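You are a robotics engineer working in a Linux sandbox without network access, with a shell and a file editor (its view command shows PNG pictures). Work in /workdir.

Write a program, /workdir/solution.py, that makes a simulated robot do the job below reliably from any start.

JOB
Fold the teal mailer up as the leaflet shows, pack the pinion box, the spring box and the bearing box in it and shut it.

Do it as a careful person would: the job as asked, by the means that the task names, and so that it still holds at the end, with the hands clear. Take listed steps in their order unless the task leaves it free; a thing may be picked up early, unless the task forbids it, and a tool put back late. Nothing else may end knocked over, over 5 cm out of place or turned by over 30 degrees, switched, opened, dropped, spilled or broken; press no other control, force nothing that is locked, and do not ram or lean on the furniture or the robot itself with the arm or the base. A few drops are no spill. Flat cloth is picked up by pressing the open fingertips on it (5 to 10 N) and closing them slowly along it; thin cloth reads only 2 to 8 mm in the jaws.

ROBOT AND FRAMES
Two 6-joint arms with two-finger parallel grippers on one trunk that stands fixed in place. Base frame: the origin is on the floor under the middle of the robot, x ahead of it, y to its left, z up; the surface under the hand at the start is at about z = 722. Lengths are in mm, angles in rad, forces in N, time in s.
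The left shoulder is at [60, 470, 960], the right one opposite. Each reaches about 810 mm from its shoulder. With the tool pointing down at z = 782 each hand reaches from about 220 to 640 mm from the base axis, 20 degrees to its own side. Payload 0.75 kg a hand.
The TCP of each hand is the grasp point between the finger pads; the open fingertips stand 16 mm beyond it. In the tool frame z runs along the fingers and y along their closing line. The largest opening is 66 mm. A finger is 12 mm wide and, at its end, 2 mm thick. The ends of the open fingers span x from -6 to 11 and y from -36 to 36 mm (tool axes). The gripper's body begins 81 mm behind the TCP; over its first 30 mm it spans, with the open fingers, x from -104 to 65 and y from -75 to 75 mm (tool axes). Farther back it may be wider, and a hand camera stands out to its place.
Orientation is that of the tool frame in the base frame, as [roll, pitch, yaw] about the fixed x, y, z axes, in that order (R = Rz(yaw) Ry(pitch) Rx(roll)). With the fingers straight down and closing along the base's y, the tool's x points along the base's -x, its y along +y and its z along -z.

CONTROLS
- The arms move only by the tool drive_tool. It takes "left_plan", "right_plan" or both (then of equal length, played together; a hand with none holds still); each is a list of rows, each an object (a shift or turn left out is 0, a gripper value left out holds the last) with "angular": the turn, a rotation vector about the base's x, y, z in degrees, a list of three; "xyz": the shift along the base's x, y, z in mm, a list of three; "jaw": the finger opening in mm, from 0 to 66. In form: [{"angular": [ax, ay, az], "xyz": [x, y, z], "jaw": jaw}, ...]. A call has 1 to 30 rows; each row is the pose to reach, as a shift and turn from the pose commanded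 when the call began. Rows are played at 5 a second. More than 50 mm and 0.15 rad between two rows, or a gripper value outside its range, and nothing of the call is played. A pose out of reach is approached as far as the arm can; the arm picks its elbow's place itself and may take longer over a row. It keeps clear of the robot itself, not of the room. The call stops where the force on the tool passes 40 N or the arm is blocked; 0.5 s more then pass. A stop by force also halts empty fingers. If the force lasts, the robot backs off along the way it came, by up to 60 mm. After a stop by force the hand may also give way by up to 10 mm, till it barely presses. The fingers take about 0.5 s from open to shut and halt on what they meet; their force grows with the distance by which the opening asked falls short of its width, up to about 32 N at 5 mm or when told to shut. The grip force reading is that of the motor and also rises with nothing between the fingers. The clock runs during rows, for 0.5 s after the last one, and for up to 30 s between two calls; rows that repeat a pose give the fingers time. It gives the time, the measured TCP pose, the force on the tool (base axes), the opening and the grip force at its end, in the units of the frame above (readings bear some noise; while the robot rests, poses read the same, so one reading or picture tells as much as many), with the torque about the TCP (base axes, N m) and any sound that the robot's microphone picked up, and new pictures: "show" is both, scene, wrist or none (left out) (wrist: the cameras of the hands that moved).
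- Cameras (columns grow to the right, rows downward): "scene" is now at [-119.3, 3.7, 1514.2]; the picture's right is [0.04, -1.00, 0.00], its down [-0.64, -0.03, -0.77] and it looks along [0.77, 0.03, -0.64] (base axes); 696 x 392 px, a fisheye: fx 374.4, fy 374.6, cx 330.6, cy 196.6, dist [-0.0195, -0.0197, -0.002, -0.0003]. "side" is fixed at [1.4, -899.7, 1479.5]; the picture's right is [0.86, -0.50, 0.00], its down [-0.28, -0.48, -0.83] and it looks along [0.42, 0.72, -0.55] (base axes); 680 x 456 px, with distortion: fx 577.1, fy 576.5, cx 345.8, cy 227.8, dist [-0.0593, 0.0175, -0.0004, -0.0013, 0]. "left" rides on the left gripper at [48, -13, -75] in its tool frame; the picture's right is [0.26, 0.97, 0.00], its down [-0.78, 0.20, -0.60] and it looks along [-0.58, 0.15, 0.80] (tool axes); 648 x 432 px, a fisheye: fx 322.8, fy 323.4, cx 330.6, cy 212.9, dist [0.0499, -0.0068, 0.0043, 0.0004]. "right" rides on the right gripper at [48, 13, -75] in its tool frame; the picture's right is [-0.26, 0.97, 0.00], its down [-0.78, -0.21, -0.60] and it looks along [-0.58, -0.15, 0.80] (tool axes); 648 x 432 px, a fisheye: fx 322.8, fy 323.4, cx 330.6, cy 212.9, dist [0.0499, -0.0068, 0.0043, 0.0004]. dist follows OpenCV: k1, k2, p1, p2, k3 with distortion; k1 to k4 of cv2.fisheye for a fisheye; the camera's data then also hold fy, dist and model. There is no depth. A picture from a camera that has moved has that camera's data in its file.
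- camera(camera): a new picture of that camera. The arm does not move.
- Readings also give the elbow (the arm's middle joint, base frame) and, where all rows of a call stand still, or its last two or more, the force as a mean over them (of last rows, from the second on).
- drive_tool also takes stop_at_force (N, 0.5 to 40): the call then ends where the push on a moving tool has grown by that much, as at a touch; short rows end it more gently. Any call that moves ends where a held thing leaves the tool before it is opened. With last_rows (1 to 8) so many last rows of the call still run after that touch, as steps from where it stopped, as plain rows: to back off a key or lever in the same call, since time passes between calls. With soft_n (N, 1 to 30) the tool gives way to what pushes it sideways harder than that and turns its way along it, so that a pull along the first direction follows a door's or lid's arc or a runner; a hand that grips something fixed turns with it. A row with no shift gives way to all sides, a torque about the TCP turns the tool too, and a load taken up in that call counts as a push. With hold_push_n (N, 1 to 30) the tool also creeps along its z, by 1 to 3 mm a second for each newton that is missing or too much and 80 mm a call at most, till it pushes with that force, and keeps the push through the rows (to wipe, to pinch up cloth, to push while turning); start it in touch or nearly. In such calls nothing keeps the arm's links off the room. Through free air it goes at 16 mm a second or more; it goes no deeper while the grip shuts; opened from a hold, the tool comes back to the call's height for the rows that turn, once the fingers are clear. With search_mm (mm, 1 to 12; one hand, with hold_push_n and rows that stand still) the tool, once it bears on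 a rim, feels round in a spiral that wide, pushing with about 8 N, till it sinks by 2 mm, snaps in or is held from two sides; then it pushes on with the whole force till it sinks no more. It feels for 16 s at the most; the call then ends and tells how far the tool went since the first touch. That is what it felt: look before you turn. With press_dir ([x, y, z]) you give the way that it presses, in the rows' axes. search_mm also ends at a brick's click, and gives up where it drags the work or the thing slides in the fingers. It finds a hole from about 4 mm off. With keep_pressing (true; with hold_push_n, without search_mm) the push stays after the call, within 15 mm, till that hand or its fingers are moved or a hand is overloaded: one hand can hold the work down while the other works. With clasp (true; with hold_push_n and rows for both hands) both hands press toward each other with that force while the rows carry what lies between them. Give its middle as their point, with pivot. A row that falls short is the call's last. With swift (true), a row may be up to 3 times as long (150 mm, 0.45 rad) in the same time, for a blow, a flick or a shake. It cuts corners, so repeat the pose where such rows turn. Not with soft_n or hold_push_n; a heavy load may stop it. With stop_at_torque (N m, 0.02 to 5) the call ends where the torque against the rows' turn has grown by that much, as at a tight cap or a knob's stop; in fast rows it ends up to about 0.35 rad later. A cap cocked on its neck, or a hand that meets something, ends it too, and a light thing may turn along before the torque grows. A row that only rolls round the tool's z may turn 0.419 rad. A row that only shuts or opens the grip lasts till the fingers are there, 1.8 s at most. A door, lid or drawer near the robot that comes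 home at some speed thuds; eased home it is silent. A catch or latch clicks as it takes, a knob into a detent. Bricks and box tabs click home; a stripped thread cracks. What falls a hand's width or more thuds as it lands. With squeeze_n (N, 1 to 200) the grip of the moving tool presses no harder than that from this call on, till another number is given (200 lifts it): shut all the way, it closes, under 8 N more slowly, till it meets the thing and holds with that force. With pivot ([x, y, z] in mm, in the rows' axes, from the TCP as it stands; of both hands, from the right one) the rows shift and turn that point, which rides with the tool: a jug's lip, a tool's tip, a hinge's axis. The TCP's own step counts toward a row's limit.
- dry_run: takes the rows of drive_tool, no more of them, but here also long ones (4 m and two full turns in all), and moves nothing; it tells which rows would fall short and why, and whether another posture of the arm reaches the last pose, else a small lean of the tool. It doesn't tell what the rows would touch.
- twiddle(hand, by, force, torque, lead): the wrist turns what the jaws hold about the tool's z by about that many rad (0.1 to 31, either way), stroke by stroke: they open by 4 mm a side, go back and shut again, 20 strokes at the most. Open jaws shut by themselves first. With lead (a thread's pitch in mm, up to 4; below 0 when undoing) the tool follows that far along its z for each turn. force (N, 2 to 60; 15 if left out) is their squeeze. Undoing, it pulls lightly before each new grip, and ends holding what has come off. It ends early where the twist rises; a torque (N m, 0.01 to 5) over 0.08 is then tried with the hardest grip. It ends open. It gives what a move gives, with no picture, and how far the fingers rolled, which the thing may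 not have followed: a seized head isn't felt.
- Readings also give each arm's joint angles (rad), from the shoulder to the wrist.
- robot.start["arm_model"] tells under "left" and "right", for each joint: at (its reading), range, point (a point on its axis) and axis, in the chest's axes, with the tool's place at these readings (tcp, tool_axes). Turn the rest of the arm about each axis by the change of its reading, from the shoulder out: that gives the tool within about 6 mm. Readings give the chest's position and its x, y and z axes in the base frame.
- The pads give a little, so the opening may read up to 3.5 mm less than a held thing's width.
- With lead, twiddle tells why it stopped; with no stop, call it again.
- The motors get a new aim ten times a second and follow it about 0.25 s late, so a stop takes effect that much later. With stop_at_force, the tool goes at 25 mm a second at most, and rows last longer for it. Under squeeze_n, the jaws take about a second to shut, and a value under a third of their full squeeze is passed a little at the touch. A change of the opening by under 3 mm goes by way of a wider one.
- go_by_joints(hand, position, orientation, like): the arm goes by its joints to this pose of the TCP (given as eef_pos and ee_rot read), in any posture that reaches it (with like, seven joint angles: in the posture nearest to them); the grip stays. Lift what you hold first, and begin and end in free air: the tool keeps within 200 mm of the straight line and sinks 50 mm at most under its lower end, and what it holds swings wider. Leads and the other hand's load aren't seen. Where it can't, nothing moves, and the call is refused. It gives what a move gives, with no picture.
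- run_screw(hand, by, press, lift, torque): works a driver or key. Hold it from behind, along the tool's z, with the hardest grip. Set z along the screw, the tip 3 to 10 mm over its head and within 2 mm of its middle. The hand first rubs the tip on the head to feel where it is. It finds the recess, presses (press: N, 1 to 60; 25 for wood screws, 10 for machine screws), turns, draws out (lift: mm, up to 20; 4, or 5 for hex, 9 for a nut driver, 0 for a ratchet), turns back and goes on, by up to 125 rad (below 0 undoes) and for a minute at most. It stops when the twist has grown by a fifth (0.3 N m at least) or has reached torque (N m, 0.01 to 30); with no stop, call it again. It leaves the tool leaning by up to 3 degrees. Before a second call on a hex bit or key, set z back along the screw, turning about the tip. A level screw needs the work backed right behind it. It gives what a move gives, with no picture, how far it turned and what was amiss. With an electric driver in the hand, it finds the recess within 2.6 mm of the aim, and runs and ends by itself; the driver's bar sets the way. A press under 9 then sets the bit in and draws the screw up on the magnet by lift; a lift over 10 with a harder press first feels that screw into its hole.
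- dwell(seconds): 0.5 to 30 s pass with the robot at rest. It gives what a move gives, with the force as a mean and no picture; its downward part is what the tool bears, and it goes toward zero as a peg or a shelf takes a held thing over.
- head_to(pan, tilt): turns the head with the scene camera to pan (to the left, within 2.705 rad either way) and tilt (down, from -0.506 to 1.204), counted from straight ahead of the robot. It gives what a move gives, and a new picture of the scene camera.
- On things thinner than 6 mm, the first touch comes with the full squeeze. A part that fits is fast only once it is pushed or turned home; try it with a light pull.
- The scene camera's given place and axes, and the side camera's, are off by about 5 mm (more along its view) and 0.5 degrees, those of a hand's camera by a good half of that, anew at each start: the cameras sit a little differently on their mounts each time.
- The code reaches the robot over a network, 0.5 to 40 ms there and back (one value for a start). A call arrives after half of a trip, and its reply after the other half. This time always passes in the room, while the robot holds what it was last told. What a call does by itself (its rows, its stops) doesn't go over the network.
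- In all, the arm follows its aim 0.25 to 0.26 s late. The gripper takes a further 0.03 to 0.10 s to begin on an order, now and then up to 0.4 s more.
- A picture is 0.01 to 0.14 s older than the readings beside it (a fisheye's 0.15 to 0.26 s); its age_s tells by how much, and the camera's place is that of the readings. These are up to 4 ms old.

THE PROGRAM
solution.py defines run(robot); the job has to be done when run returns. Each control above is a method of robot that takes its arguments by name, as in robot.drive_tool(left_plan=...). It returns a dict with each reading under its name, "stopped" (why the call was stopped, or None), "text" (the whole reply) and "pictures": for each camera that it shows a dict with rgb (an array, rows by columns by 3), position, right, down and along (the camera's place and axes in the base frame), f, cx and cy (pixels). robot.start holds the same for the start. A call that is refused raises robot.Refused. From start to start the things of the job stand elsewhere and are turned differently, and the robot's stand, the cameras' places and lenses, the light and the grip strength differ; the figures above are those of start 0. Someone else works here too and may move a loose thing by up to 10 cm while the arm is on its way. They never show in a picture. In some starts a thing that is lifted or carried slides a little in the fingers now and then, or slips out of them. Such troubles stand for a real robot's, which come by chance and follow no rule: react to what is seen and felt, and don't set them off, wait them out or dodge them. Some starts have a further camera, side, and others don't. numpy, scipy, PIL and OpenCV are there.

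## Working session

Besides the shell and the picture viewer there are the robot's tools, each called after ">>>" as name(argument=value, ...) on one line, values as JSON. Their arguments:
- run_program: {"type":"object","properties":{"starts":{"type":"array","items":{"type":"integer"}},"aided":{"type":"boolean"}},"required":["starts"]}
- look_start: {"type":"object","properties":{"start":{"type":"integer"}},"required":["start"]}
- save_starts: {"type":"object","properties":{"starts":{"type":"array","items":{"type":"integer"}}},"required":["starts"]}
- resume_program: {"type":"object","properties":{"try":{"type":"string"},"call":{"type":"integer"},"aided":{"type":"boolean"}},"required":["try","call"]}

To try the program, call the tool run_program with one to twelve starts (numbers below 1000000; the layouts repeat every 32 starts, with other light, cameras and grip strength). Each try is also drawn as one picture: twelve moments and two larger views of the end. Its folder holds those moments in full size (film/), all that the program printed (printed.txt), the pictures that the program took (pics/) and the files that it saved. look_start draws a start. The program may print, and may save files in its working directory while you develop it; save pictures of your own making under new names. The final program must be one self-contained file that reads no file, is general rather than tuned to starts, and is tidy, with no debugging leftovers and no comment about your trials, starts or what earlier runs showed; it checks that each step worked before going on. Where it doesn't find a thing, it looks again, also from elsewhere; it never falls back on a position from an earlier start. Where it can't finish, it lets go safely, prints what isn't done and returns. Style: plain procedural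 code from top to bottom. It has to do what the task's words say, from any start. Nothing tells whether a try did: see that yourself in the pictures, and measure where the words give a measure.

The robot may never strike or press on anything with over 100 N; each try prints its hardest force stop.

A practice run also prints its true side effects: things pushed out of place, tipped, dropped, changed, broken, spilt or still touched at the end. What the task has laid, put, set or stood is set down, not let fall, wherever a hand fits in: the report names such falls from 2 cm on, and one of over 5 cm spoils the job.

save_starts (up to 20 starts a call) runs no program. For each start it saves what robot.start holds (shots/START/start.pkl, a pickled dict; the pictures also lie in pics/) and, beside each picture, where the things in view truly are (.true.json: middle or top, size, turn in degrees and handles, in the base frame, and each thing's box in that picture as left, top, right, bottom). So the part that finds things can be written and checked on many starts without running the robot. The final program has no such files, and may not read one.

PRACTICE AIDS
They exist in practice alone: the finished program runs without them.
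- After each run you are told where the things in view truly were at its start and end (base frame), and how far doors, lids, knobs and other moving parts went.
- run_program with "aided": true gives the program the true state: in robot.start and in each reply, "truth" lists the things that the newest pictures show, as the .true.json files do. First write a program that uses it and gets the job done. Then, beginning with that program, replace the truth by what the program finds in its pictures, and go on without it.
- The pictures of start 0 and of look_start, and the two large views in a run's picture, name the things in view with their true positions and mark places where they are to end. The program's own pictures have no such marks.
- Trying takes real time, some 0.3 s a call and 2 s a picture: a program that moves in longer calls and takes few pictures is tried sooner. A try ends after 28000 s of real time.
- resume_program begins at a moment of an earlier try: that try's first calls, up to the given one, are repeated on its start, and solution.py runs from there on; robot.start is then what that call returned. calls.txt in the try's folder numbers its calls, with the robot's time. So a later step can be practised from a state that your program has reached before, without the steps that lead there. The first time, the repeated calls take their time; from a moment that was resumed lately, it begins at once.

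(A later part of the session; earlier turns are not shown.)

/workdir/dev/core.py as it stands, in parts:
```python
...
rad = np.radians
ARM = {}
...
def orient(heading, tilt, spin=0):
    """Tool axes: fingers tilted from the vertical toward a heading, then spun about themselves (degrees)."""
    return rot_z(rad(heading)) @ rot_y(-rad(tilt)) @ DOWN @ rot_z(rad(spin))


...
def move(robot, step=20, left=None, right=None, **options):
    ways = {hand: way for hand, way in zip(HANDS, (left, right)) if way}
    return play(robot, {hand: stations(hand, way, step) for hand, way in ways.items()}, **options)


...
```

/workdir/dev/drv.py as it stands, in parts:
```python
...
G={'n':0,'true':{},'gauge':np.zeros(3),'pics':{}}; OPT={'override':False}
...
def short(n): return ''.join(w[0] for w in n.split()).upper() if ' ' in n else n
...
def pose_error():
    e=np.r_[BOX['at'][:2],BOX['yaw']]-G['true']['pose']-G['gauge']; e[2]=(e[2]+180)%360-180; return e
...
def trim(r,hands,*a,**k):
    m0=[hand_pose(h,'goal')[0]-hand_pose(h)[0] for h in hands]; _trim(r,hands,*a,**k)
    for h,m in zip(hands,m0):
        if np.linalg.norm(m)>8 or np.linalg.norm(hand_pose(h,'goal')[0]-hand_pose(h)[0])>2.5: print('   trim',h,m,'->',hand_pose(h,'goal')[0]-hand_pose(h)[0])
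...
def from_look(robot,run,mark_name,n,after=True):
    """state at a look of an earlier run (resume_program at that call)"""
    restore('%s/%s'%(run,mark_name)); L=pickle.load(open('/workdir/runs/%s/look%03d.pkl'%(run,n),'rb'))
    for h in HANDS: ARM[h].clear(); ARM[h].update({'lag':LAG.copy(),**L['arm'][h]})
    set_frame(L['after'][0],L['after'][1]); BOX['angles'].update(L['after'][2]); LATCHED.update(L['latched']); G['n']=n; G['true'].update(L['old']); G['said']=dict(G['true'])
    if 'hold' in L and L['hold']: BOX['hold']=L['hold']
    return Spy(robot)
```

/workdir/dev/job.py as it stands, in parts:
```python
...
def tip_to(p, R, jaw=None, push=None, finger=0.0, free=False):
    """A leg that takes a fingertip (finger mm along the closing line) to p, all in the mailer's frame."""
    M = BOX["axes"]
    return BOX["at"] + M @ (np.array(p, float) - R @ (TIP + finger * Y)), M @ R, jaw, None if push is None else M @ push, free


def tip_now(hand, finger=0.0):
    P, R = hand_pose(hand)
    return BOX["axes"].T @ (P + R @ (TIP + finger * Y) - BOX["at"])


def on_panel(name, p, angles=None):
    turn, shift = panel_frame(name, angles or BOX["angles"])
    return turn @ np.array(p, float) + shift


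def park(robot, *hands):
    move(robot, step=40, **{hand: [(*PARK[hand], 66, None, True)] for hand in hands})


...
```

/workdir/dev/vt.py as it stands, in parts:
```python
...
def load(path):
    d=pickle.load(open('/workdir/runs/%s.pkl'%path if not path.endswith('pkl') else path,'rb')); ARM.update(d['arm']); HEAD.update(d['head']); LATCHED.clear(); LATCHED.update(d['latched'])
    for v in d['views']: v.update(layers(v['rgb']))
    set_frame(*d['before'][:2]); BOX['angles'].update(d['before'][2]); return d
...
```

>>> resume_program(try="070_start20", call=255, aided=true)

```text
start 20: the program ran to its end; ended at 432 s after 25 calls; force stops 0; side effects: mailer is still touched; mailer left inner is still touched; picture: runs/071_start20/film.png
truly, at the start (base frame, mm): teal mailer middle [353.0, 222.0, 723.0], turned -118.0 degrees; pinion box middle [430.0, -85.0, 734.0], turned -77.0 degrees; teal mailer inside top [356.0, 220.0, 725.0], turned -118.0 degrees; spring box middle [507.0, -66.0, 734.0], turned -77.0 degrees; bearing box middle [583.0, -48.0, 734.0], turned -77.0 degrees; teal mailer right inner wall middle [268.0, 62.0, 723.0], turned to -0.0 degrees (shut 90.0, open 0.0); teal mailer right back ear middle [376.0, 94.0, 723.0], turned to 0.0 degrees (shut 90.0, open 0.0); order tray middle [507.0, -66.0, 728.0], turned -77.0 degrees; teal mailer right wall top middle [283.0, 91.0, 723.0], turned to -0.0 degrees (shut 90.0, open 0.0); teal mailer right lid wing middle [452.0, 63.0, 723.0], turned to 0.0 degrees (shut 90.0, open 0.0); teal mailer right outer wall middle [299.0, 121.0, 723.0], turned to -0.0 degrees (shut 90.0, open 0.0); green club t-shirt middle [417.0, -294.0, 748.0], its own corners (two of the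 hem, then the upper outer ends) [[523.0, -345.0, 724.0], [429.0, -250.0, 724.0], [426.0, -281.0, 728.0], [461.0, -383.0, 723.0]], the middle of its top edge [351.0, -278.0, 726.0], 22% lying open; teal mailer front wall middle [281.0, 260.0, 723.0], turned to 0.0 degrees (shut 90.0, open 0.0); teal mailer left outer wall middle [406.0, 323.0, 723.0], turned to -0.0 degrees (shut 90.0, open 0.0); teal mailer left front ear middle [330.0, 350.0, 723.0], turned to -0.0 degrees (shut 90.0, open 0.0); teal mailer back wall middle [425.0, 183.0, 723.0], turned to -0.0 degrees (shut 90.0, open 0.0)
truly, at the end (base frame, mm): teal mailer middle [402.0, 165.0, 724.0], turned -91.0 degrees; pinion box middle [435.0, -99.0, 734.0], turned -73.0 degrees; teal mailer inside top [406.0, 165.0, 725.0], turned -91.0 degrees; spring box middle [511.0, -76.0, 734.0], turned -73.0 degrees; bearing box middle [586.0, -53.0, 734.0], turned -72.0 degrees; teal mailer left inner wall middle [403.0, 293.0, 802.0], turned to 28.1 degrees (shut 90.0, open 0.0); teal mailer right outer wall middle [401.0, 51.0, 724.0], turned to 0.7 degrees (shut 90.0, open 0.0); teal mailer left wall top middle [403.0, 294.0, 770.0], turned to 22.5 degrees (shut 90.0, open 0.0); teal mailer right back ear middle [464.0, 66.0, 753.0], turned to -34.5 degrees (shut 90.0, open 0.0); teal mailer back wall middle [452.0, 165.0, 754.0], turned to 92.4 degrees (shut 90.0, open 0.0); teal mailer right front ear middle [338.0, 66.0, 752.0], turned to -27.7 degrees (shut 90.0, open 0.0); teal mailer front wall middle [349.0, 166.0, 754.0], turned to 87.9 degrees (shut 90.0, open 0.0); teal mailer right wall top middle [400.0, 18.0, 724.0], turned to 0.0 degrees (shut 90.0, open 0.0); teal mailer left outer wall middle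 [403.0, 271.0, 745.0], turned to 43.9 degrees (shut 90.0, open 0.0); teal mailer left lid wing middle [448.0, 259.0, 835.0], turned to 1.1 degrees (shut 90.0, open 0.0); teal mailer left front ear middle [373.0, 247.0, 754.0], turned to 86.3 degrees (shut 90.0, open 0.0)
truly, parts that move: teal mailer right inner wall turns from 90 (shut) to 0 (open) degrees: -0 at the start, -0 to 0.1 on the way, -0 at the end; teal mailer right back ear turns from 90 (shut) to 0 (open) degrees: 0 at the start, -67.4 to 0.3 on the way, -34.5 at the end; teal mailer right wall top turns from 90 (shut) to 0 (open) degrees: -0 at the start, -0 to 0.1 on the way, 0 at the end; teal mailer right lid wing turns from 90 (shut) to 0 (open) degrees: 0 at the start, -22.8 to 0.2 on the way, -9.1 at the end; teal mailer right outer wall turns from 90 (shut) to 0 (open) degrees: -0 at the start, -0 to 1.3 on the way, 0.7 at the end; teal mailer front wall turns from 90 (shut) to 0 (open) degrees: 0 at the start, 0 to 155.4 on the way, 87.9 at the end; teal mailer left outer wall turns from 90 (shut) to 0 (open) degrees: -0 at the start, -0.2 to 90.5 on the way, 43.9 at the end; teal mailer left front ear turns from 90 (shut) to 0 (open) degrees: -0 at the start, -58.3 to 144.9 on the way, 86.3 at the end
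   260 x [-19 173  79] F [-7  2  2] j50 LT=21 box(-2,-3,-0)
{'front': 88, 'left outer': 45, 'left front ear': 88, 'back': 93, 'left top': 21, 'left inner': 26, 'left back ear': 88, 'left wing': 0}
   264 x [-17 163  79] F [-8  7  4] j50  box(-2,-3,-0)
{'front': 88, 'left outer': 44, 'left front ear': 88, 'back': 93, 'left top': 22, 'left inner': 28, 'left back ear': 88, 'left wing': 0}
   268 x [-15 164  78] F [-11  12   8] j53  box(-1,-3,-0)
{'front': 88, 'left outer': 44, 'left front ear': 88, 'back': 93, 'left top': 22, 'left inner': 28, 'left back ear': 88, 'left wing': 0}
   272 x [-11 163  79] F [-8 17  7] j59  box(-0,-7,-1)
{'front': 88, 'left outer': 44, 'left front ear': 88, 'back': 93, 'left top': 22, 'left inner': 28, 'left back ear': 88, 'left wing': 0}
   276 x [-10 157  79] F [-8 15  6] j64  box(1,-15,-0)
{'front': 88, 'left outer': 44, 'left front ear': 86, 'back': 93, 'left top': 22, 'left inner': 28, 'left back ear': 88, 'left wing': 1}
   280 x [ -9 146  78] F [-9 16  5] j64  box(0,-25,-0)
{'front': 88, 'left outer': 44, 'left front ear': 86, 'back': 92, 'left top': 22, 'left inner': 28, 'left back ear': 88, 'left wing': 1}
```

```bash
cd /workdir; ls runs/071_start20/pics; python3 - <<'E'
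import cv2,glob,numpy as np
fs=sorted(glob.glob('runs/071_start20/pics/*_left.png'))[1:4]; fr=sorted(glob.glob('runs/071_start20/pics/*_side.png'))[1:4]
a=np.hstack([cv2.imread(f) for f in fs[:2]])
b=np.hstack([cv2.resize(cv2.imread(f)[130:274,180:396],(648,432),interpolation=cv2.INTER_CUBIC) for f in fr[:2]])
cv2.imwrite('/tmp/m.png',np.vstack([a,b]))
E
```

```text
297_left.json
297_left.png
300_side.json
300_side.png
301_left.json
301_left.png
302_right.json
302_right.png
304_side.json
304_side.png
305_left.json
305_left.png
306_right.json
306_right.png
309_side.json
309_side.png
310_left.json
310_left.png
311_right.json
311_right.png
313_side.json
313_side.png
314_left.json
314_left.png
315_right.json
315_right.png
317_side.json
317_side.png
318_left.json
318_left.png
319_right.json
319_right.png
321_side.json
321_side.png
322_left.json
322_left.png
323_right.json
323_right.png
```

View /tmp/m.png

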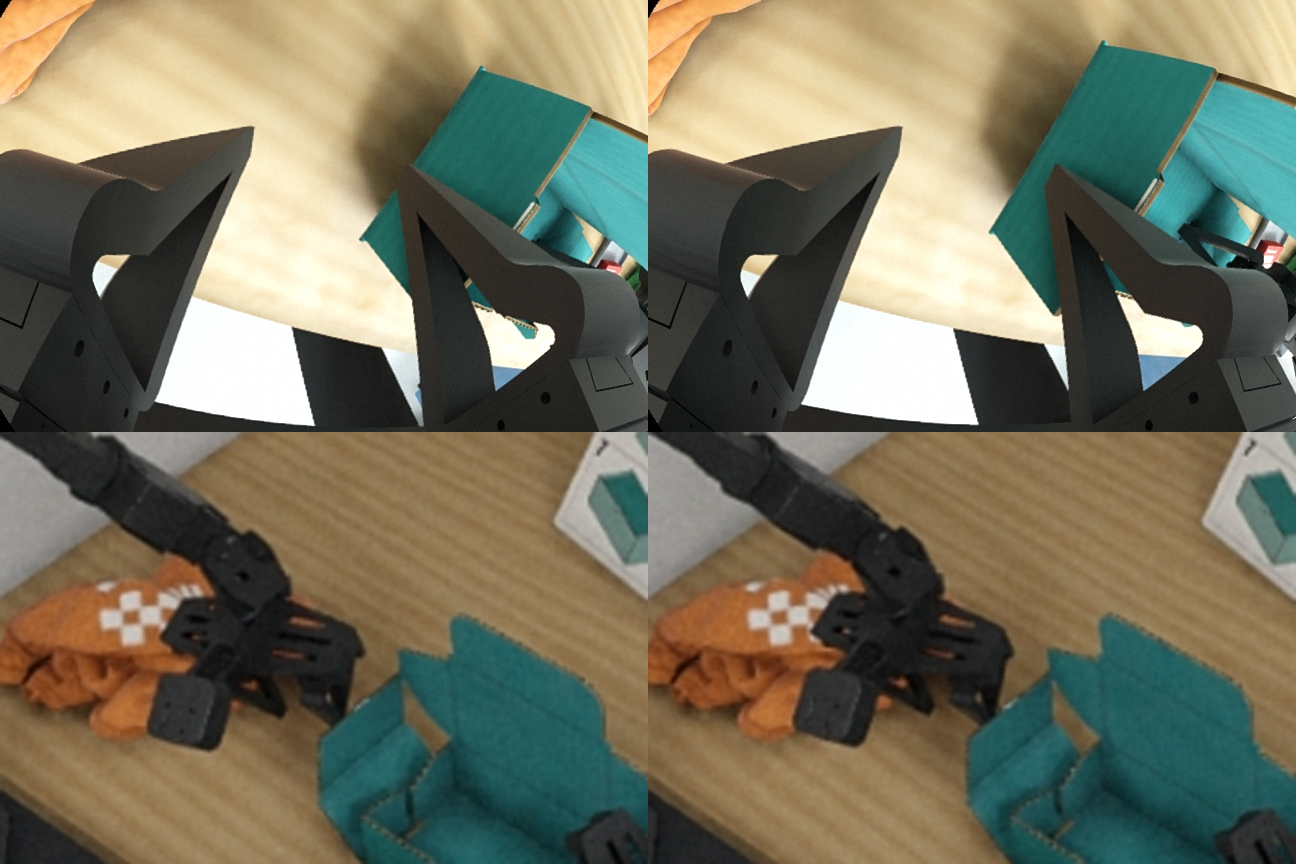

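```bash
cd /workdir; grep -h -E "back squared|front=8./.* back=|back=8./.* L.E=" runs/070_start*/log.txt | sed 's/look sl.*err//' | cut -c1-120; for s in 20 6 1 11; do grep -n "LO=4./nan" runs/070_start$s/log.txt | head -1| cut -c1-40; done
cat > solution.py <<'E'
import sys; sys.path.insert(0,'/workdir/dev')
import drv
from drv import *
def run(robot):
    r=drv.from_look(robot,'070_start20','m5',246)
    def leg(x, z, free=False):
        return tip_to([x, 20, z], orient(0, 12, 90), 0, free=free)
    def show(t):
        r.camera(camera='side'); r.camera(camera='scene'); print(t,np.round(tip_now('left')),{k:round(v,1) for k,v in G['true'].items() if k.startswith('left') or k in('back','front','lid','tuck')})
    park(r,'left')
    move(r, step=40, left=[leg(-80, 150, True), leg(-80, 45)])
    move(r, step=6, left=[leg(-51, 45)])
    move(r, step=30, left=[leg(-75, 45), leg(-75, 180), leg(-40, 245), leg(110, 245), leg(115, 200)]); show('before')
    for x in (52,46,42,38,34,30):
        move(r, step=12, left=[leg(x, 200)]); show('at %d'%x)
        move(r, step=30, left=[leg(90, 200)]); r.dwell(seconds=4); show('   rest')
E
```

```text
  225  [1.6 1.  0. ] back=82/83 LBE=83/86 | back=83 LBE=86
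   255 back squared [ 29  21 196] F [11 -8  0] j0 back=93 lid=9 tuck=4 LW=-10 box(-1,-1,-0)
  254  [0.  0.5 0.2] back=81/82 LBE=86/90 | back=82 LBE=90
   282 back squared [ 29  21 198] F [ 11 -10   0] j0 back=93 lid=9 tuck=4 LW=-10 box(0,-0,-0)
  204  [-1.  -1.3  0.4] back=81/82 LBE=86/89 | back=82 LBE=89
   230 back squared [ 28  22 198] F [12 -9 -1] j0 front=90 back=93 lid=9 tuck=4 LW=-9 box(2,1,-0)
  235  [-1.6 -1.1  0.5] front=86/90 back=91/92 | lid=2
  217  [0.7 0.6 0.5] back=81/82 LBE=88/91 | back=82 LBE=91
   243 back squared [ 29  21 200] F [ 9 -7 -1] j0 back=93 lid=8 tuck=4 LW=-9 box(-0,-0,-1)
  248  [-0.1  0.   0.8] front=85/90 back=91/92 | lid=1
  246  [0.9 0.9 0.1] back=82/83 LBE=85/88 | LBE=88
   275 back squared [ 27  22 199] F [11 -9  1] j0 back=93 lid=9 tuck=4 LW=-10 box(-1,-2,-0)
  224  [ 1.7  2.3 -0. ] back=80/82 LBE=85/88 | back=82 LBE=88
   250 back squared [ 27  20 200] F [10 -7  1] j0 front=88 back=93 lid=9 box(-3,-3,-0)
  255  [2.4 2.7 0.3] front=86/88 back=92/93 | lid=2
   284 back squared [ 27  23 197] F [ 10 -10   0] j0 front=88 lid=10 tuck=6 LW=-13 box(-2,-2,-0)
  289  [2.9 2.8 0.4] front=86/88 back=91/92 | lid=2 tuck=1
  221  [-0.3 -0.2 -0.2] back=82/84 LBE=85/88 | LBE=88
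   249 back squared [ 30  21 201] F [ 11 -11   0] j0 back=93 lid=8 tuck=4 LW=-9 box(1,2,0)
  254  [-0.8 -1.6 -0. ] front=86/91 back=91/92 LFE=86/92 | lid=2
  217  [0.1 0.3 0.7] back=85/86 LBE=82/85 | back=86 LBE=85
   244 back squared [ 31  21 200] F [10 -9  0] j0 front=90 back=93 lid=8 tuck=4 LW=-9 box(-0,-1,0)
  249  [ 0.6  0.8 -0. ] front=85/90 back=91/92 | lid=2
  257  [-0.7 -2.1  0.2] back=81/82 LBE=88/91 | back=82 LBE=91
   285 back squared [ 24  23 199] F [10 -6  0] j0 back=93 lid=10 box(2,2,-0)
  321  [-1.7 -2.1  0.6] front=84/84 back=82/83 lid=-0/0 tuck=3/nan LFE=82/nan LBE=75/nan LW=9/nan LO=90/90 LT=9/nan LI=9
  211  [-0.9  0.3 -0. ] back=80/82 LBE=85/88 | LBE=88
   236 back squared [ 29  22 199] F [10 -8  0] j0 back=93 lid=9 tuck=4 LW=-9 box(2,-1,-0)
  241  [-2.2  0.7  0.2] front=86/91 back=90/92 | lid=2
72:  246 look sl (392,197,0) s0.85 err [
78:  281 look sl (404,169,-2) s0.81 err 
70:  251 look sl (403,145,-0) s0.81 err 
65:  226 look sl (399,139,1) s0.83 err [
```

>>> resume_program(try="070_start20", call=246, aided=true)

```text
start 20: the program ran to its end; ended at 459 s after 48 calls; force stops 0; side effects: mailer is still touched; picture: runs/072_start20/film.png
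truly, at the start (base frame, mm): teal mailer middle [353.0, 222.0, 723.0], turned -118.0 degrees; pinion box middle [430.0, -85.0, 734.0], turned -77.0 degrees; teal mailer inside top [356.0, 220.0, 725.0], turned -118.0 degrees; spring box middle [507.0, -66.0, 734.0], turned -77.0 degrees; bearing box middle [583.0, -48.0, 734.0], turned -77.0 degrees; teal mailer right inner wall middle [268.0, 62.0, 723.0], turned to -0.0 degrees (shut 90.0, open 0.0); teal mailer right back ear middle [376.0, 94.0, 723.0], turned to 0.0 degrees (shut 90.0, open 0.0); order tray middle [507.0, -66.0, 728.0], turned -77.0 degrees; teal mailer right wall top middle [283.0, 91.0, 723.0], turned to -0.0 degrees (shut 90.0, open 0.0); teal mailer right lid wing middle [452.0, 63.0, 723.0], turned to 0.0 degrees (shut 90.0, open 0.0); teal mailer right outer wall middle [299.0, 121.0, 723.0], turned to -0.0 degrees (shut 90.0, open 0.0); green club t-shirt middle [417.0, -294.0, 748.0], its own corners (two of the hem, then the upper outer ends) [[523.0, -345.0, 724.0], [429.0, -250.0, 724.0], [426.0, -281.0, 728.0], [461.0, -383.0, 723.0]], the middle of its top edge [351.0, -278.0, 726.0], 22% lying open; teal mailer front wall middle [281.0, 260.0, 723.0], turned to 0.0 degrees (shut 90.0, open 0.0); teal mailer left outer wall middle [406.0, 323.0, 723.0], turned to -0.0 degrees (shut 90.0, open 0.0); teal mailer left front ear middle [330.0, 350.0, 723.0], turned to -0.0 degrees (shut 90.0, open 0.0); teal mailer back wall middle [425.0, 183.0, 723.0], turned to -0.0 degrees (shut 90.0, open 0.0)
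truly, at the end (base frame, mm): teal mailer middle [399.0, 187.0, 723.0], turned -91.0 degrees; pinion box middle [431.0, -89.0, 734.0], turned -75.0 degrees; teal mailer inside top [403.0, 187.0, 725.0], turned -91.0 degrees; spring box middle [508.0, -69.0, 734.0], turned -75.0 degrees; bearing box middle [584.0, -49.0, 734.0], turned -75.0 degrees; teal mailer right outer wall middle [398.0, 73.0, 724.0], turned to 0.2 degrees (shut 90.0, open 0.0); teal mailer tuck flap middle [438.0, 186.0, 911.0], turned to 1.5 degrees (shut 90.0, open 0.0); teal mailer right back ear middle [461.0, 88.0, 753.0], turned to -34.4 degrees (shut 90.0, open 0.0); teal mailer right front ear middle [335.0, 88.0, 752.0], turned to -27.6 degrees (shut 90.0, open 0.0); teal mailer right wall top middle [397.0, 39.0, 724.0], turned to -0.0 degrees (shut 90.0, open 0.0); teal mailer back wall middle [449.0, 186.0, 754.0], turned to 92.7 degrees (shut 90.0, open 0.0); teal mailer front wall middle [347.0, 188.0, 754.0], turned to 87.9 degrees (shut 90.0, open 0.0); teal mailer right inner wall middle [397.0, 6.0, 724.0], turned to -0.0 degrees (shut 90.0, open 0.0); teal mailer right lid wing middle [447.0, 92.0, 835.0], turned to -9.1 degrees (shut 90.0, open 0.0); teal mailer lid middle [444.0, 186.0, 834.0], turned to 1.4 degrees (shut 90.0, open 0.0); teal mailer left lid wing middle [446.0, 281.0, 834.0], turned to 0.4 degrees (shut 90.0, open 0.0)
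truly, parts that move: teal mailer right inner wall turns from 90 (shut) to 0 (open) degrees: -0 at the start, -0 to 0.1 on the way, -0 at the end; teal mailer right back ear turns from 90 (shut) to 0 (open) degrees: 0 at the start, -67.4 to 0.3 on the way, -34.4 at the end; teal mailer right wall top turns from 90 (shut) to 0 (open) degrees: -0 at the start, -0 to 0.1 on the way, -0 at the end; teal mailer right lid wing turns from 90 (shut) to 0 (open) degrees: 0 at the start, -22.8 to 0.2 on the way, -9.1 at the end; teal mailer right outer wall turns from 90 (shut) to 0 (open) degrees: -0 at the start, -0 to 1.3 on the way, 0.2 at the end; teal mailer front wall turns from 90 (shut) to 0 (open) degrees: 0 at the start, 0 to 155.4 on the way, 87.9 at the end; teal mailer left outer wall turns from 90 (shut) to 0 (open) degrees: -0 at the start, -0.2 to 90.5 on the way, 45.4 at the end; teal mailer left front ear turns from 90 (shut) to 0 (open) degrees: -0 at the start, -58.3 to 144.9 on the way, 87.9 at the end
.4, 'left back ear': 88.4, 'left wing': 0.4, 'lid': -5.7, 'tuck': 1.1}
at 52 [ 55.  20. 201.] {'front': 87.9, 'left outer': 45.4, 'left front ear': 87.9, 'back': 92.7, 'left top': 47.8, 'left inner': 26.4, 'left back ear': 88.4, 'left wing': 0.4, 'lid': -0.2, 'tuck': 1.2}
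   rest [ 90.  20. 200.] {'front': 87.9, 'left outer': 45.4, 'left front ear': 87.9, 'back': 92.6, 'left top': 47.8, 'left inner': 26.4, 'left back ear': 88.4, 'left wing': 0.4, 'lid': -4.9, 'tuck': 1.2}
at 46 [ 49.  20. 200.] {'front': 87.9, 'left outer': 45.4, 'left front ear': 87.9, 'back': 92.7, 'left top': 47.8, 'left inner': 26.4, 'left back ear': 88.4, 'left wing': 0.4, 'lid': 2.4, 'tuck': 1.8}
   rest [ 89.  21. 200.] {'front': 87.9, 'left outer': 45.4, 'left front ear': 87.9, 'back': 92.6, 'left top': 47.8, 'left inner': 26.4, 'left back ear': 88.4, 'left wing': 0.4, 'lid': -3.3, 'tuck': 1.4}
at 42 [ 46.  21. 200.] {'front': 87.9, 'left outer': 45.4, 'left front ear': 87.9, 'back': 92.7, 'left top': 47.8, 'left inner': 26.4, 'left back ear': 88.4, 'left wing': 0.4, 'lid': 3.3, 'tuck': 1.9}
   rest [ 90.  21. 200.] {'front': 87.9, 'left outer': 45.4, 'left front ear': 87.9, 'back': 92.6, 'left top': 47.8, 'left inner': 26.4, 'left back ear': 88.4, 'left wing': 0.4, 'lid': -2.4, 'tuck': 1.4}
at 38 [ 41.  20. 201.] {'front': 87.9, 'left outer': 45.4, 'left front ear': 87.9, 'back': 92.7, 'left top': 47.8, 'left inner': 26.4, 'left back ear': 88.4, 'left wing': 0.4, 'lid': 4.8, 'tuck': 2.0}
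   rest [ 90.  21. 200.] {'front': 87.9, 'left outer': 45.4, 'left front ear': 87.9, 'back': 92.6, 'left top': 47.8, 'left inner': 26.4, 'left back ear': 88.4, 'left wing': 0.4, 'lid': -0.9, 'tuck': 1.4}
at 34 [ 36.  20. 198.] {'front': 87.9, 'left outer': 45.4, 'left front ear': 87.9, 'back': 92.7, 'left top': 47.8, 'left inner': 26.4, 'left back ear': 88.4, 'left wing': 0.4, 'lid': 6.7, 'tuck': 1.8}
   rest [ 90.  22. 201.] {'front': 87.9, 'left outer': 45.4, 'left front ear': 87.9, 'back': 92.6, 'left top': 47.8, 'left inner': 26.4, 'left back ear': 88.4, 'left wing': 0.4, 'lid': 1.3, 'tuck': 1.4}
at 30 [ 33.  21. 200.] {'front': 87.9, 'left outer': 45.4, 'left front ear': 87.9, 'back': 92.7, 'left top': 47.8, 'left inner': 26.4, 'left back ear': 88.4, 'left wing': 0.4, 'lid': 7.4, 'tuck': 1.9}
   rest [ 89.  21. 201.] {'front': 87.9, 'left outer': 45.4, 'left front ear': 87.9, 'back': 92.7, 'left top': 47.8, 'left inner': 26.4, 'left back ear': 88.4, 'left wing': 0.4, 'lid': 1.4, 'tuck': 1.5}
```

```bash
cd /workdir; head -2 runs/072_start20/printed.txt | cut -c1-250; python3 - <<'E'
import pickle,glob,re
for d in sorted(glob.glob('runs/070_start*')+glob.glob('runs/065_start*')):
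    L=open(d+'/log.txt').read()
    m=dict(re.findall(r'MARK (m\d+) call (\d+)',L))
    if 'm4' not in m: continue
    out=[]
    for f in sorted(glob.glob(d+'/look*.pkl')):
        n=int(f[-7:-4])
        if int(m['m4'])<n<=int(m.get('m6',0)):
            P=pickle.load(open(f,'rb')); T=P['true']; A=P['after'][2]
            out.append('%d b%.0f/%s l%.0f/%s f%.0f/%s'%(n,A['back'],'%.0f'%T['back'] if 'back' in T else '-',A['lid'],'%.0f'%T['lid'] if 'lid' in T else '-',A['front'],'%.0f'%T['front'] if 'front' in T else '-'))
    print(d[5:],' | '.join(out[1:5]))
E
```

```text
before [116.  20. 202.] {'front': 87.9, 'left outer': 45.4, 'left front ear': 87.9, 'back': 82.2, 'left top': 47.8, 'left inner': 26.4, 'left back ear': 88.4, 'left wing': 0.4, 'lid': -5.7, 'tuck': 1.1}
at 52 [ 55.  20. 201.] {'front': 87.9, 'left outer': 45.4, 'left front ear': 87.9, 'back': 92.7, 'left top': 47.8, 'left inner': 26.4, 'left back ear': 88.4, 'left wing': 0.4, 'lid': -0.2, 'tuck': 1.2}
065_start13 212 b83/84 l-4/-5 f90/90 | 223 b83/84 l-4/-5 f79/79 | 236 b82/84 l-4/-5 f80/79 | 245 b91/92 l3/2 f85/90
065_start14 208 b83/84 l-4/-5 f90/90 | 218 b83/84 l-4/-5 f81/81 | 230 b82/84 l-3/-5 f82/81 | 239 b91/92 l3/1 f86/90
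065_start21 223 b83/84 l-4/-6 f90/90 | 233 b83/84 l-5/-6 f80/79 | 245 b82/84 l-4/-6 f80/80 | 254 b91/93 l3/2 f85/90
065_start24 226 b81/82 l-5/-6 f91/90 | 237 b81/82 l-5/-6 f79/79 | 249 b82/82 l-6/-6 f79/79 | 258 b92/92 l2/2 f85/91
065_start29 216 b80/82 l-4/-6 f90/90 | 225 b80/82 l-5/-6 f80/80 | 237 b80/81 l-5/-6 f80/80 | 246 b91/92 l2/2 f86/90
065_start3 217 b82/83 l-3/-4 f92/92 | 226 b82/83 l-3/-4 f83/82 | 238 b82/83 l-3/-4 f82/82 | 247 b91/92 l3/1 f92/92
065_start31 220 b83/84 l-4/-5 f92/91 | 230 b84/84 l-4/-5 f82/81 | 242 b83/84 l-3/-5 f82/81 | 251 b91/92 l3/2 f86/91
070_start1 225 b82/83 l-4/-5 f92/91 | 238 b82/83 l-4/-6 f80/80 | 251 b82/83 l-4/-6 f81/80 | 260 b92/92 l2/1 f92/91
070_start10 254 b81/82 l-4/-5 f93/92 | 266 b81/82 l-4/-5 f81/81 | 278 b80/82 l-3/-5 f82/81 | 287 b91/92 l3/1 f93/92
070_start11 204 b81/82 l-4/-6 f90/89 | 213 b81/82 l-4/-6 f79/78 | 226 b81/82 l-4/-6 f79/79 | 235 b91/92 l3/2 f86/90
070_start13 217 b81/82 l-5/-6 f90/90 | 226 b82/82 l-5/-6 f80/80 | 239 b81/82 l-5/-6 f81/80 | 248 b91/92 l3/1 f85/90
070_start2 246 b82/83 l-4/-5 f92/92 | 256 b82/83 l-4/-5 f81/80 | 271 b82/83 l-4/-5 f81/81 | 280 b91/92 l3/2 f92/92
070_start20 224 b80/82 l-4/-6 f88/88 | 233 b81/82 l-4/-6 f77/77 | 246 b81/82 l-5/-6 f77/77 | 255 b92/93 l2/2 f86/88
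070_start4 221 b82/84 l-4/-5 f91/90 | 232 b82/84 l-4/-5 f80/80 | 245 b81/83 l-3/-5 f81/80 | 254 b91/92 l3/2 f86/91
070_start5 217 b85/86 l-4/-6 f90/89 | 227 b85/86 l-4/-6 f80/79 | 240 b85/86 l-5/-6 f81/80 | 249 b91/92 l3/2 f85/90
070_start6 257 b81/82 l-4/-5 f90/90 | 267 b81/82 l-4/-6 f79/79 | 281 b81/82 l-5/-6 f80/79 | 290 b92/93 l2/2 f95/90
070_start8 211 b80/82 l-3/-5 f91/90 | 220 b80/82 l-4/-5 f79/79 | 232 b80/81 l-3/-5 f80/79 | 241 b90/92 l4/2 f86/91
```

```bash
cd /workdir; for d in runs/070_start*/; do echo "$d"; grep -E "Trying|NOTE|trim |s0\.[0-5]" $d/log.txt | grep -v "heard: click" | cut -c1-130 | sed 's/the commanded pose.*//' | head -12; grep -c spotted $d/log.txt; done
```

```text
runs/070_start1/
   trim right [-2.4 -0.8 -2.2] -> [1.9 1.2 1.5]
   NOTE 561 stopped in row 2 (left hand): the held thing left the tool; 
6
runs/070_start10/
   trim left [ 2.7  0.3 -2.3] -> [1.  2.  1.6]
   NOTE 603 stopped in row 2 (left hand): the held thing left the tool; 
6
runs/070_start11/
6
runs/070_start13/
   NOTE 60 stopped in row 2 (left hand): the held thing left the tool; 
   NOTE 524 stopped in row 2 (left hand): the held thing left the tool; 
   NOTE 525 stopped in row 2 (left hand): the held thing left the tool; 
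   NOTE 526 stopped in row 2 (left hand): the held thing left the tool; 
   NOTE 528 stopped in row 2 (left hand): the held thing left the tool; 
6
runs/070_start2/
   NOTE 573 stopped in row 3 (left hand): the held thing left the tool; 
   NOTE 575 stopped in row 2 (left hand): the held thing left the tool; 
   NOTE 578 stopped in row 2 (left hand): the held thing left the tool; 
6
runs/070_start20/
   NOTE 259 stopped in row 5 (left hand): the force on the tool passed its limit at 40 N (the readings are from after the stop); t
Trying again: stopped in row 5 (left hand): the force on the tool passed its limit at 40 N (the readings are from after the stop);
  267 look sl (399,185,2) s0.30 err [ 0.3 35.1 -1.4] LO=92/nan LI=24/46 | lid=5 LFE=86 LT=66 LI=46
   NOTE 295 stopped in row 3 (left hand): the held thing left the tool; 
   NOTE 591 stopped in row 3 (left hand): the held thing left the tool; 
   NOTE 594 stopped in row 2 (left hand): the held thing left the tool; 
7
runs/070_start4/
   NOTE 60 stopped in row 2 (left hand): the held thing left the tool; 
   trim left [ 2.3 -0.4  2.5] -> [ 1.8 -1.3  1.2]
6
runs/070_start5/
   NOTE 535 stopped in row 2 (left hand): the held thing left the tool; 
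   NOTE 538 stopped in row 2 (left hand): the held thing left the tool; 
7
runs/070_start6/
   NOTE 296 stopped in row 3 (left hand): the held thing left the tool; 
  312 look sl (412,165,-3) s0.48 err [ 3.3 -2.1  0.7] front=95/84 back=90/83 LO=89/90 LI=88/95 RW=-9/0 | LT=84 LI=95 RW=0
  316 look sl (412,165,-3) s0.49 err [ 3.1 -1.8  0.7] front=95/84 back=90/83 LO=89/90 LI=88/95 RW=-9/0 | 
   NOTE 583 stopped in row 2 (left hand): the held thing left the tool; 
   NOTE 585 stopped in row 2 (left hand): the held thing left the tool; 
   NOTE 586 stopped in row 2 (left hand): the held thing left the tool; 
   NOTE 588 stopped in row 2 (left hand): the held thing left the tool; 
6
runs/070_start8/
   NOTE 246 stopped in row 3 (left hand): the held thing left the tool; 
   NOTE 247 stopped in row 1 (left hand): the held thing left the tool; 
   NOTE 512 stopped in row 2 (left hand): the held thing left the tool; 
   NOTE 515 stopped in row 2 (left hand): the held thing left the tool; 
   NOTE 516 stopped in row 2 (left hand): the held thing left the tool; 
6
```

```bash
cd /workdir; sed -n '/== 11/,/== 12/p' runs/070_start5/log.txt | cut -c1-140; sed -n '/back squared/,/== 7/p' runs/070_start6/log.txt | cut -c1-190; for s in 1 10; do sed -n '/== 12/,$p' runs/070_start$s/log.txt | grep -v NOTE| cut -c1-130; done
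```

```text
== 11 packing the boxes
  385 spotted pinion box 0.57 [ 391.8 -136.   -86. ] ([389.0, -133.0, 734.0], -86.0, 0)
  388 spotted pinion box 0.57 [ 391.8 -135.   -87.2] ([389.0, -133.0, 734.0], -86.0, 0)
   392 picked [-211  -39   20] F [-5  4 15] j43  box(0,-1,-0)
   395 set [ 6 -1 19] F [-14   9   6] j43  box(1,-1,-0)
  399 spotted pinion box 0.78 [358.6  86.6 -88.8] ([356.0, 90.0, 733.0], -89.0, 0)
  404 look sl (361,84,90) s0.74 err [-0.1  0.2  0.4]  | 
  409 spotted spring box 0.53 [ 447.  -128.6  -84.8] ([444.0, -126.0, 734.0], -85.0, 0)
   414 picked [-211  -89   11] F [-4  6  4] j38  box(-0,-0,-0)
   420 set [ 3  1 26] F [-14  10   4] j38  box(-0,-0,-0)
  424 spotted spring box 0.83 [358.5  85.4 -91.2] ([355.0, 88.0, 749.0], -91.0, 0)
  429 look sl (361,84,90) s0.75 err [-0.2  0.2  0.4]  | 
  434 spotted bearing box 0.58 [ 523.4 -122.   -84.8] ([521.0, -119.0, 734.0], -85.0, 0)
   440 picked [-205 -164    9] F [-3  6  3] j35  box(-0,-0,-0)
   448 set [ 2 -1 40] F [-15   9   4] j35  box(-0,-0,-0)
  452 spotted bearing box 0.90 [359.1  84.5 -90. ] ([356.0, 88.0, 765.0], -90.0, 0)
  457 look sl (361,84,90) s0.75 err [-0.3  0.   0.4]  | 
MARK m11 call 457 t=780
== 12 turning it back
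   285 back squared [ 24  23 199] F [10 -6  0] j0 back=93 lid=10 box(2,2,-0)
  290 look sl (405,168,-2) s0.85 err [-1.9 -2.1  0.5] front=95/90 back=92/93 | lid=2
   293 upright [-9 97 79] F [-9  5  2] j66 back=80 LW=8 LO=83 LT=45 LI=19 box(4,-2,-2)
   294 die [-10  70  54] F [-5  6  5] j60 LBE=94 LO=90 LT=76 LI=27 box(4,-2,-2)
   295 down [-9 69 19] F [-5  4  5] j31 LBE=90 LT=84 LI=72 box(4,-2,-2)
   NOTE 296 stopped in row 3 (left hand): the held thing left the tool; the commanded pose is now the measured one
   298 pinched [-14  78  17] F [ 9 -9 -5] j8 LT=70 LI=110 box(4,-1,-1)
   NOTE 299 heard: click
   299 dragged [-11  78   9] F [-9  3 18] j9 front=87 LT=80 LI=100 box(3,-1,-1)
   307 seated [-14  79  65] F [-2  1 20] j0  box(4,-1,-1)
  312 look sl (412,165,-3) s0.48 err [ 3.3 -2.1  0.7] front=95/84 back=90/83 LO=89/90 LI=88/95 RW=-9/0 | LT=84 LI=95 RW=0
  316 look sl (412,165,-3) s0.49 err [ 3.1 -1.8  0.7] front=95/84 back=90/83 LO=89/90 LI=88/95 RW=-9/0 | 
  321 look sl (407,165,-3) s0.81 err [-1.7 -2.1  0.6] front=84/84 back=82/83 lid=-0/0 tuck=3/nan LFE=82/nan LBE=75/nan LW=9/nan LO=90/90 LT=9/nan LI=96/95 RFE=-32/-34 RBE=-31/-34 RW=0/0 RO=0
MARK m6 call 323 t=528
== 7 turning the mailer round
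== 12 turning it back
  468 look sl (361,80,90) s0.61 err [ 3.4 -2.3 -0.2]  | 
   471 wall held [-13  79  34] F [-1  0  4] j9  box(2,2,0)
   472 turned [-11  78  38] F [-6  5  1] j9  box(1,-1,0)
  478 look slr (389,97,0) s0.80 err [ 0.8 -0.  -0.3]  | 
MARK m12 call 478 t=810
== 13 the right wing
  483 look sl (390,96,-0) s0.81 err [ 1.9 -1.3 -0.3]  | 
  491 look sr (390,94,-0) s0.84 err [ 1.5 -3.2 -0.4]  | 
   494 wing 150 [ 51 -44 115] F [ -9 -11   3] j30 lid=-3 RW=138 box(-2,3,-1)
   495 wing pinched [ 53 -43 115] F [ -9 -11   4] j15 back=85 lid=1 RW=158 box(-2,3,0)
  501 look sr (389,97,0) s0.85 err [ 0.1 -0.9 -0.2] back=83/85 RW=95/94 | RW=94
MARK m13 call 504 t=871
== 14 the left wing
  509 look sr (388,98,-0) s0.74 err [-0.1 -0.1 -0.5]  | 
  516 look sl (389,99,-0) s0.77 err [ 0.3  0.9 -0.5]  | 
   519 wing 150 [ 62  55 117] F [-5  8  4] j30 lid=13 tuck=1 LW=21 box(-1,-1,0)
   520 wing pinched [ 58  46 116] F [-4  6  3] j14  box(-1,-1,0)
  526 look sl (378,99,9) s0.85 err [2.  0.3 0.1] back=91/91 LW=20/20 | back=91 lid=3
  530 look sl (376,98,9) s0.89 err [ 0.3 -0.5 -0.4]  | 
   534 wing 150 [ 49  45 115] F [-6  7  3] j30 lid=-2 LW=144 box(-0,1,0)
   535 wing pinched [ 50  43 115] F [-6  7  4] j15 lid=1 LW=159 box(-0,1,0)
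  541 look sl (379,99,9) s0.90 err [ 2.5  0.7 -0.3] back=86/88 LW=96/95 | back=88 LW=95
MARK m14 call 541 t=949
== 15 shutting the lid
  545 look sl (379,99,9) s0.85 err [ 2.5  0.9 -0.4]  | 
   550 tuck held [ 56  16 174] F [ 3 -3  5] j2  box(-3,-1,0)
   551 tuck bent [ 72  13 162] F [-2  8  7] j2 lid=-9 tuck=95 box(-2,0,0)
  555 look sl (381,98,9) s0.90 err [ 4.9 -1.8 -0. ] tuck=46/47 | lid=2 tuck=47
   558 tuck 75 [-12  15 124] F [-5  6  3] j62 back=91 lid=40 tuck=76 box(-5,3,0)
   559 corner (49, 96, 28, 54) [-17  13 107] F [-10   9   6] j53 lid=46 tuck=90 box(-4,2,0)
   560 corner (53, 108, 28, 60) [-17  13 102] F [ 5 -9  1] j42 lid=50 tuck=110 box(-5,3,0)
   562 corner (58, 115, 28, 62) [-20  13  95] F [-5  7  6] j40 lid=55 tuck=114 box(-5,3,0)
   563 corner (66, 115, 26, 64) [-21  13  88] F [ 4 -9  0] j37 lid=61 tuck=119 box(-5,3,0)
   564 corner (73, 110, 22, 66) [-26  12  78] F [ 1 -2  7] j37 lid=70 box(-5,3,0)
   565 lid (72, 66, 15, 60, 2) [-34  16  74] F [2 1 0] j61 tuck=103 box(-5,3,0)
   566 lid (80, 70, 5, 66, 3) [-47  17  70] F [-3  8  4] j66 lid=82 tuck=97 box(-5,3,0)
   567 lid (90, 74, 0, 66, 4) [-51  17  62] F [-3  8  7] j66 lid=91 tuck=88 box(-5,3,0)
   568 lid (92, 74, 0, 66, 10) [-51  17  61] F [ 0  3 19] j66  box(-5,3,0)
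  574 look sl (378,98,9) s0.74 err [ 0.7 -0.5 -0.3] lid=87/91 tuck=95/88 | 
MARK m15 call 578 t=1029
== 12 turning it back
  509 look sl (360,81,90) s0.67 err [ 1.7  1.3 -0. ]  | 
   513 wall held [-15  79  36] F [-2  0  5] j8  box(-0,1,0)
   514 turned [-11  80  37] F [-5  4  0] j8  box(3,0,0)
  520 look slr (388,99,0) s0.80 err [-1.7 -0.3  0. ]  | 
MARK m12 call 520 t=871
== 13 the right wing
  525 look sl (390,98,0) s0.79 err [-0.  -0.9  0.1]  | 
  531 look sr (390,97,-0) s0.87 err [-0.1 -2.1 -0.1]  | 
   535 wing 150 [ 49 -42 115] F [ -8 -10   4] j30 RW=142 box(-1,1,-1)
   536 wing pinched [ 51 -40 115] F [ -8 -10   3] j15 back=86 RW=161 box(-1,1,-1)
  542 look sr (389,98,-0) s0.90 err [-0.9 -0.  -0.2] back=84/86 RW=97/96 | RW=96
MARK m13 call 545 t=933
== 14 the left wing
  550 look sr (388,99,-1) s0.80 err [-1.9 -0.1 -0.5]  | 
  559 look sl (389,100,-0) s0.81 err [-0.7  1.  -0.4]  | 
   563 wing 150 [ 58  52 119] F [-6  8  3] j30 lid=16 LW=19 box(-1,-1,0)
   564 wing pinched [ 56  45 118] F [-6  7  3] j14  box(-1,-1,1)
  570 look sl (376,101,9) s0.85 err [ 1.   0.8 -0. ] back=91/91 LW=10/9 | back=91 lid=4 LW=9
  574 look sl (375,99,9) s0.88 err [ 0.2 -1.1  0. ]  | 
   578 wing 150 [ 48  43 116] F [-7  6  4] j30 lid=0 LW=143 box(-1,1,1)
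   579 wing pinched [ 50  39 117] F [-6  6  3] j13 lid=4 LW=166 box(-1,1,1)
  585 look sl (374,101,10) s0.94 err [ 0.1  1.1 -0.1] back=85/87 LW=95/95 | back=87 LW=95
MARK m14 call 585 t=1016
== 15 shutting the lid
  589 look sl (374,101,10) s0.89 err [-0.1  1.  -0.2]  | 
   592 tuck held [ 57  15 173] F [ 2 -2  4] j2  box(-0,-1,0)
   593 tuck bent [ 74  13 162] F [-4  8  6] j2 lid=-10 tuck=96 box(-0,-1,0)
  597 look sl (376,101,10) s0.93 err [2.6 0.6 0.1] tuck=48/48 | lid=2 tuck=48
   600 tuck 75 [-13  14 119] F [-8 10  4] j62 back=91 lid=48 tuck=69 box(-3,-0,-0)
   601 corner (49, 96, 28, 54) [-20  11 100] F [-11  11   5] j53 lid=56 tuck=84 box(-3,-0,-0)
   602 corner (53, 108, 28, 60) [-20  11  96] F [ 2 -9  2] j43 lid=61 tuck=99 box(-3,-0,-0)
   604 corner (58, 115, 28, 62) [-20  13  91] F [  1 -10  -2] j37 tuck=118 box(-1,1,-1)
   605 corner (66, 115, 26, 64) [-22  13  84] F [ 2 -8  2] j37 lid=64 box(-1,1,-1)
   606 corner (73, 110, 22, 66) [-23  13  80] F [ 2 -2  6] j36 lid=68 box(-1,1,-1)
   607 lid (72, 66, 15, 60, 2) [-37  15  74] F [-1  2 -1] j61 lid=73 tuck=104 box(-1,1,-1)
   608 lid (80, 70, 5, 66, 3) [-48  16  71] F [-3  7  4] j66 lid=81 tuck=98 box(-1,1,-1)
   609 lid (90, 74, 0, 66, 4) [-52  16  62] F [-3  8  6] j66 lid=91 tuck=88 box(-1,1,-1)
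   610 lid (92, 74, 0, 66, 10) [-52  16  62] F [-3  7 18] j65  box(-1,1,-1)
  616 look sl (376,101,10) s0.79 err [ 0.8 -0.5  0.5] lid=87/91 tuck=95/88 | 
MARK m15 call 620 t=1095
```

```bash
cd /workdir; grep -h -A7 "== 14" runs/070_start*/log.txt | grep -E "wing 150|look sl" | sed 's/look sl//' | cut -c1-110 | paste - - - | cut -c1-260
cat > solution.py <<'E'
import sys; sys.path.insert(0,'/workdir/dev')
import drv
from drv import *
def run(robot):
    r=drv.from_look(robot,'070_start1','m13',516); side='left'; s=1
    def leg(angle, force=0, away=0.0, jaw=None, free=False):
        jaw, a = jaw or np.interp(angle, [90, 120, 150], [62, 54, 30]), rad(angle)
        along, normal = np.array([-np.sin(a), s * np.cos(a), 0]), np.array([np.cos(a), s * np.sin(a), 0])
        rest = on_panel("lid", [166, 0, 1.5])[0]
        x = np.interp(angle, [0, 40, 90, 120], [rest, rest - 6, rest - 5, 53]) if force else np.interp(angle, [60, 120], [rest, 53])
        p = np.array([x, s * 72.5, 116]) + np.interp(angle, [-60, 0], [46, 37]) * along + 2 * normal
        return tip_to(p + away * np.array([0, s * 0.8, 0.6]), orient(-90 * s, 55, 0), jaw, -force * normal, -s * jaw / 2, free)
    def show(t):
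        r.camera(camera='side'); r.camera(camera='left'); j=ARM['left']['width']/2
        print(t,np.round(tip_now('left',-j)),np.round(tip_now('left',j)),np.round(ARM['left']['force']),{short(k):round(v) for k,v in G['true'].items() if k in('left wing','back','lid')},pose_error())
    print({k:round(v,1) for k,v in BOX['angles'].items() if k in('left wing','back','lid')},on_panel("lid", [166, 0, 1.5]))
    first = np.clip(BOX["angles"][side + " wing"] - 35, -60, 55)
    move(r, step=25, **{side: [leg(first)]}); trim(r, [side], 2); show('first')
    for a in (-30, 0, 30, 60, 90, 110, 130, 150):
        if a>first: move(r, step=10, left=[leg(a, np.interp(a, [-30, 40, 130, 150], [0.1, 4, 4, 1]))]); show(a)
E
```

```text
  516  (389,99,-0) s0.77 err [ 0.3  0.9 -0.5]  | 	   519 wing 150 [ 62  55 117] F [-5  8  4] j30 lid=13 tuck=1 LW=21 box(-1,-1,0)	  526  (378,99,9) s0.85 err [2.  0.3 0.1] back=91/91 LW=20/20 | back=91 lid=3
  530  (376,98,9) s0.89 err [ 0.3 -0.5 -0.4]  | 	   534 wing 150 [ 49  45 115] F [-6  7  3] j30 lid=-2 LW=144 box(-0,1,0)	  559  (389,100,-0) s0.81 err [-0.7  1.  -0.4]  | 
   563 wing 150 [ 58  52 119] F [-6  8  3] j30 lid=16 LW=19 box(-1,-1,0)	  570  (376,101,9) s0.85 err [ 1.   0.8 -0. ] back=91/91 LW=10/9 | back=91 lid=4 LW=9	  574  (375,99,9) s0.88 err [ 0.2 -1.1  0. ]  | 
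   578 wing 150 [ 48  43 116] F [-7  6  4] j30 lid=0 LW=143 box(-1,1,1)	  482  (386,100,-0) s0.79 err [-1.1  1.2 -0.6]  | RT=95 RI=84	   485 wing 150 [ 49  46 118] F [-7  6  4] j30 LW=137 box(0,-1,1)
  492  (385,99,-0) s0.83 err [-0.9 -0.1 -0.1] back=85/87 LW=96/95 | LW=95	  495  (387,101,-0) s0.74 err [-1.6 -0.1  0.4]  | 	   499 wing 150 [ 48  43 116] F [-8  5  2] j30 lid=-5 LW=148 box(2,0,-0)
  506  (388,101,-0) s0.84 err [-0.6  0.6  0.5] back=87/89 LW=96/96 | LW=96	  540  (384,100,-0) s0.78 err [-0.4  0.6 -0.9]  | tuck=1	   545 wing 150 [ 47  44 117] F [-9  4  3] j30 lid=-4 LW=138 box(0,-1,1)
  552  (386,100,0) s0.86 err [ 0.9  0.8 -0.3] back=86/88 LW=96/96 | LW=96	  567  (389,100,0) s0.86 err [ 1.8  2.8 -0.9]  | 	   569 wing 150 [ 49  42 116] F [-9  6  4] j30 lid=-5 LW=142 box(-3,-3,1)
  576  (391,101,0) s0.94 err [ 3.7  2.2 -0.8] back=86/88 LW=97/97 | LW=97	  516  (383,102,-0) s0.82 err [-0.7  1.4 -0.3]  | RT=94 RI=85	   520 wing 150 [ 48  45 116] F [-8  6  3] j31 lid=-3 LW=138 box(1,-1,0)
  527  (383,101,-0) s0.91 err [-0.5 -1.  -0.5] back=86/88 LW=95/95 | LW=95	  506  (383,102,-0) s0.81 err [-0.8  0.9 -0.1]  | RT=94 RI=85	   510 wing 150 [ 50  43 117] F [-9  6  3] j30 lid=-4 LW=143 box(1,-1,0)
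  517  (385,102,-0) s0.91 err [0.9 0.9 0.1] back=86/88 LW=92/92 | LW=92	  557  (383,102,0) s0.77 err [-2.6 -1.3  0.4]  | 	   559 wing 150 [ 49  44 115] F [-9  6  4] j30 lid=-2 LW=141 box(3,1,-0)
  566  (383,103,0) s0.84 err [-2.6 -1.6  0.6] back=84/86 LW=94/93 | LW=93	  485  (386,103,-0) s0.87 err [-1.7  1.2  0.1]  | 	   488 wing 150 [ 50  45 114] F [-9  6  4] j30 lid=-5 LW=148 box(2,-1,-0)
  495  (387,102,-0) s0.95 err [-1.2  0.6 -0.1] back=87/89 LW=93/93 | LW=93		
```

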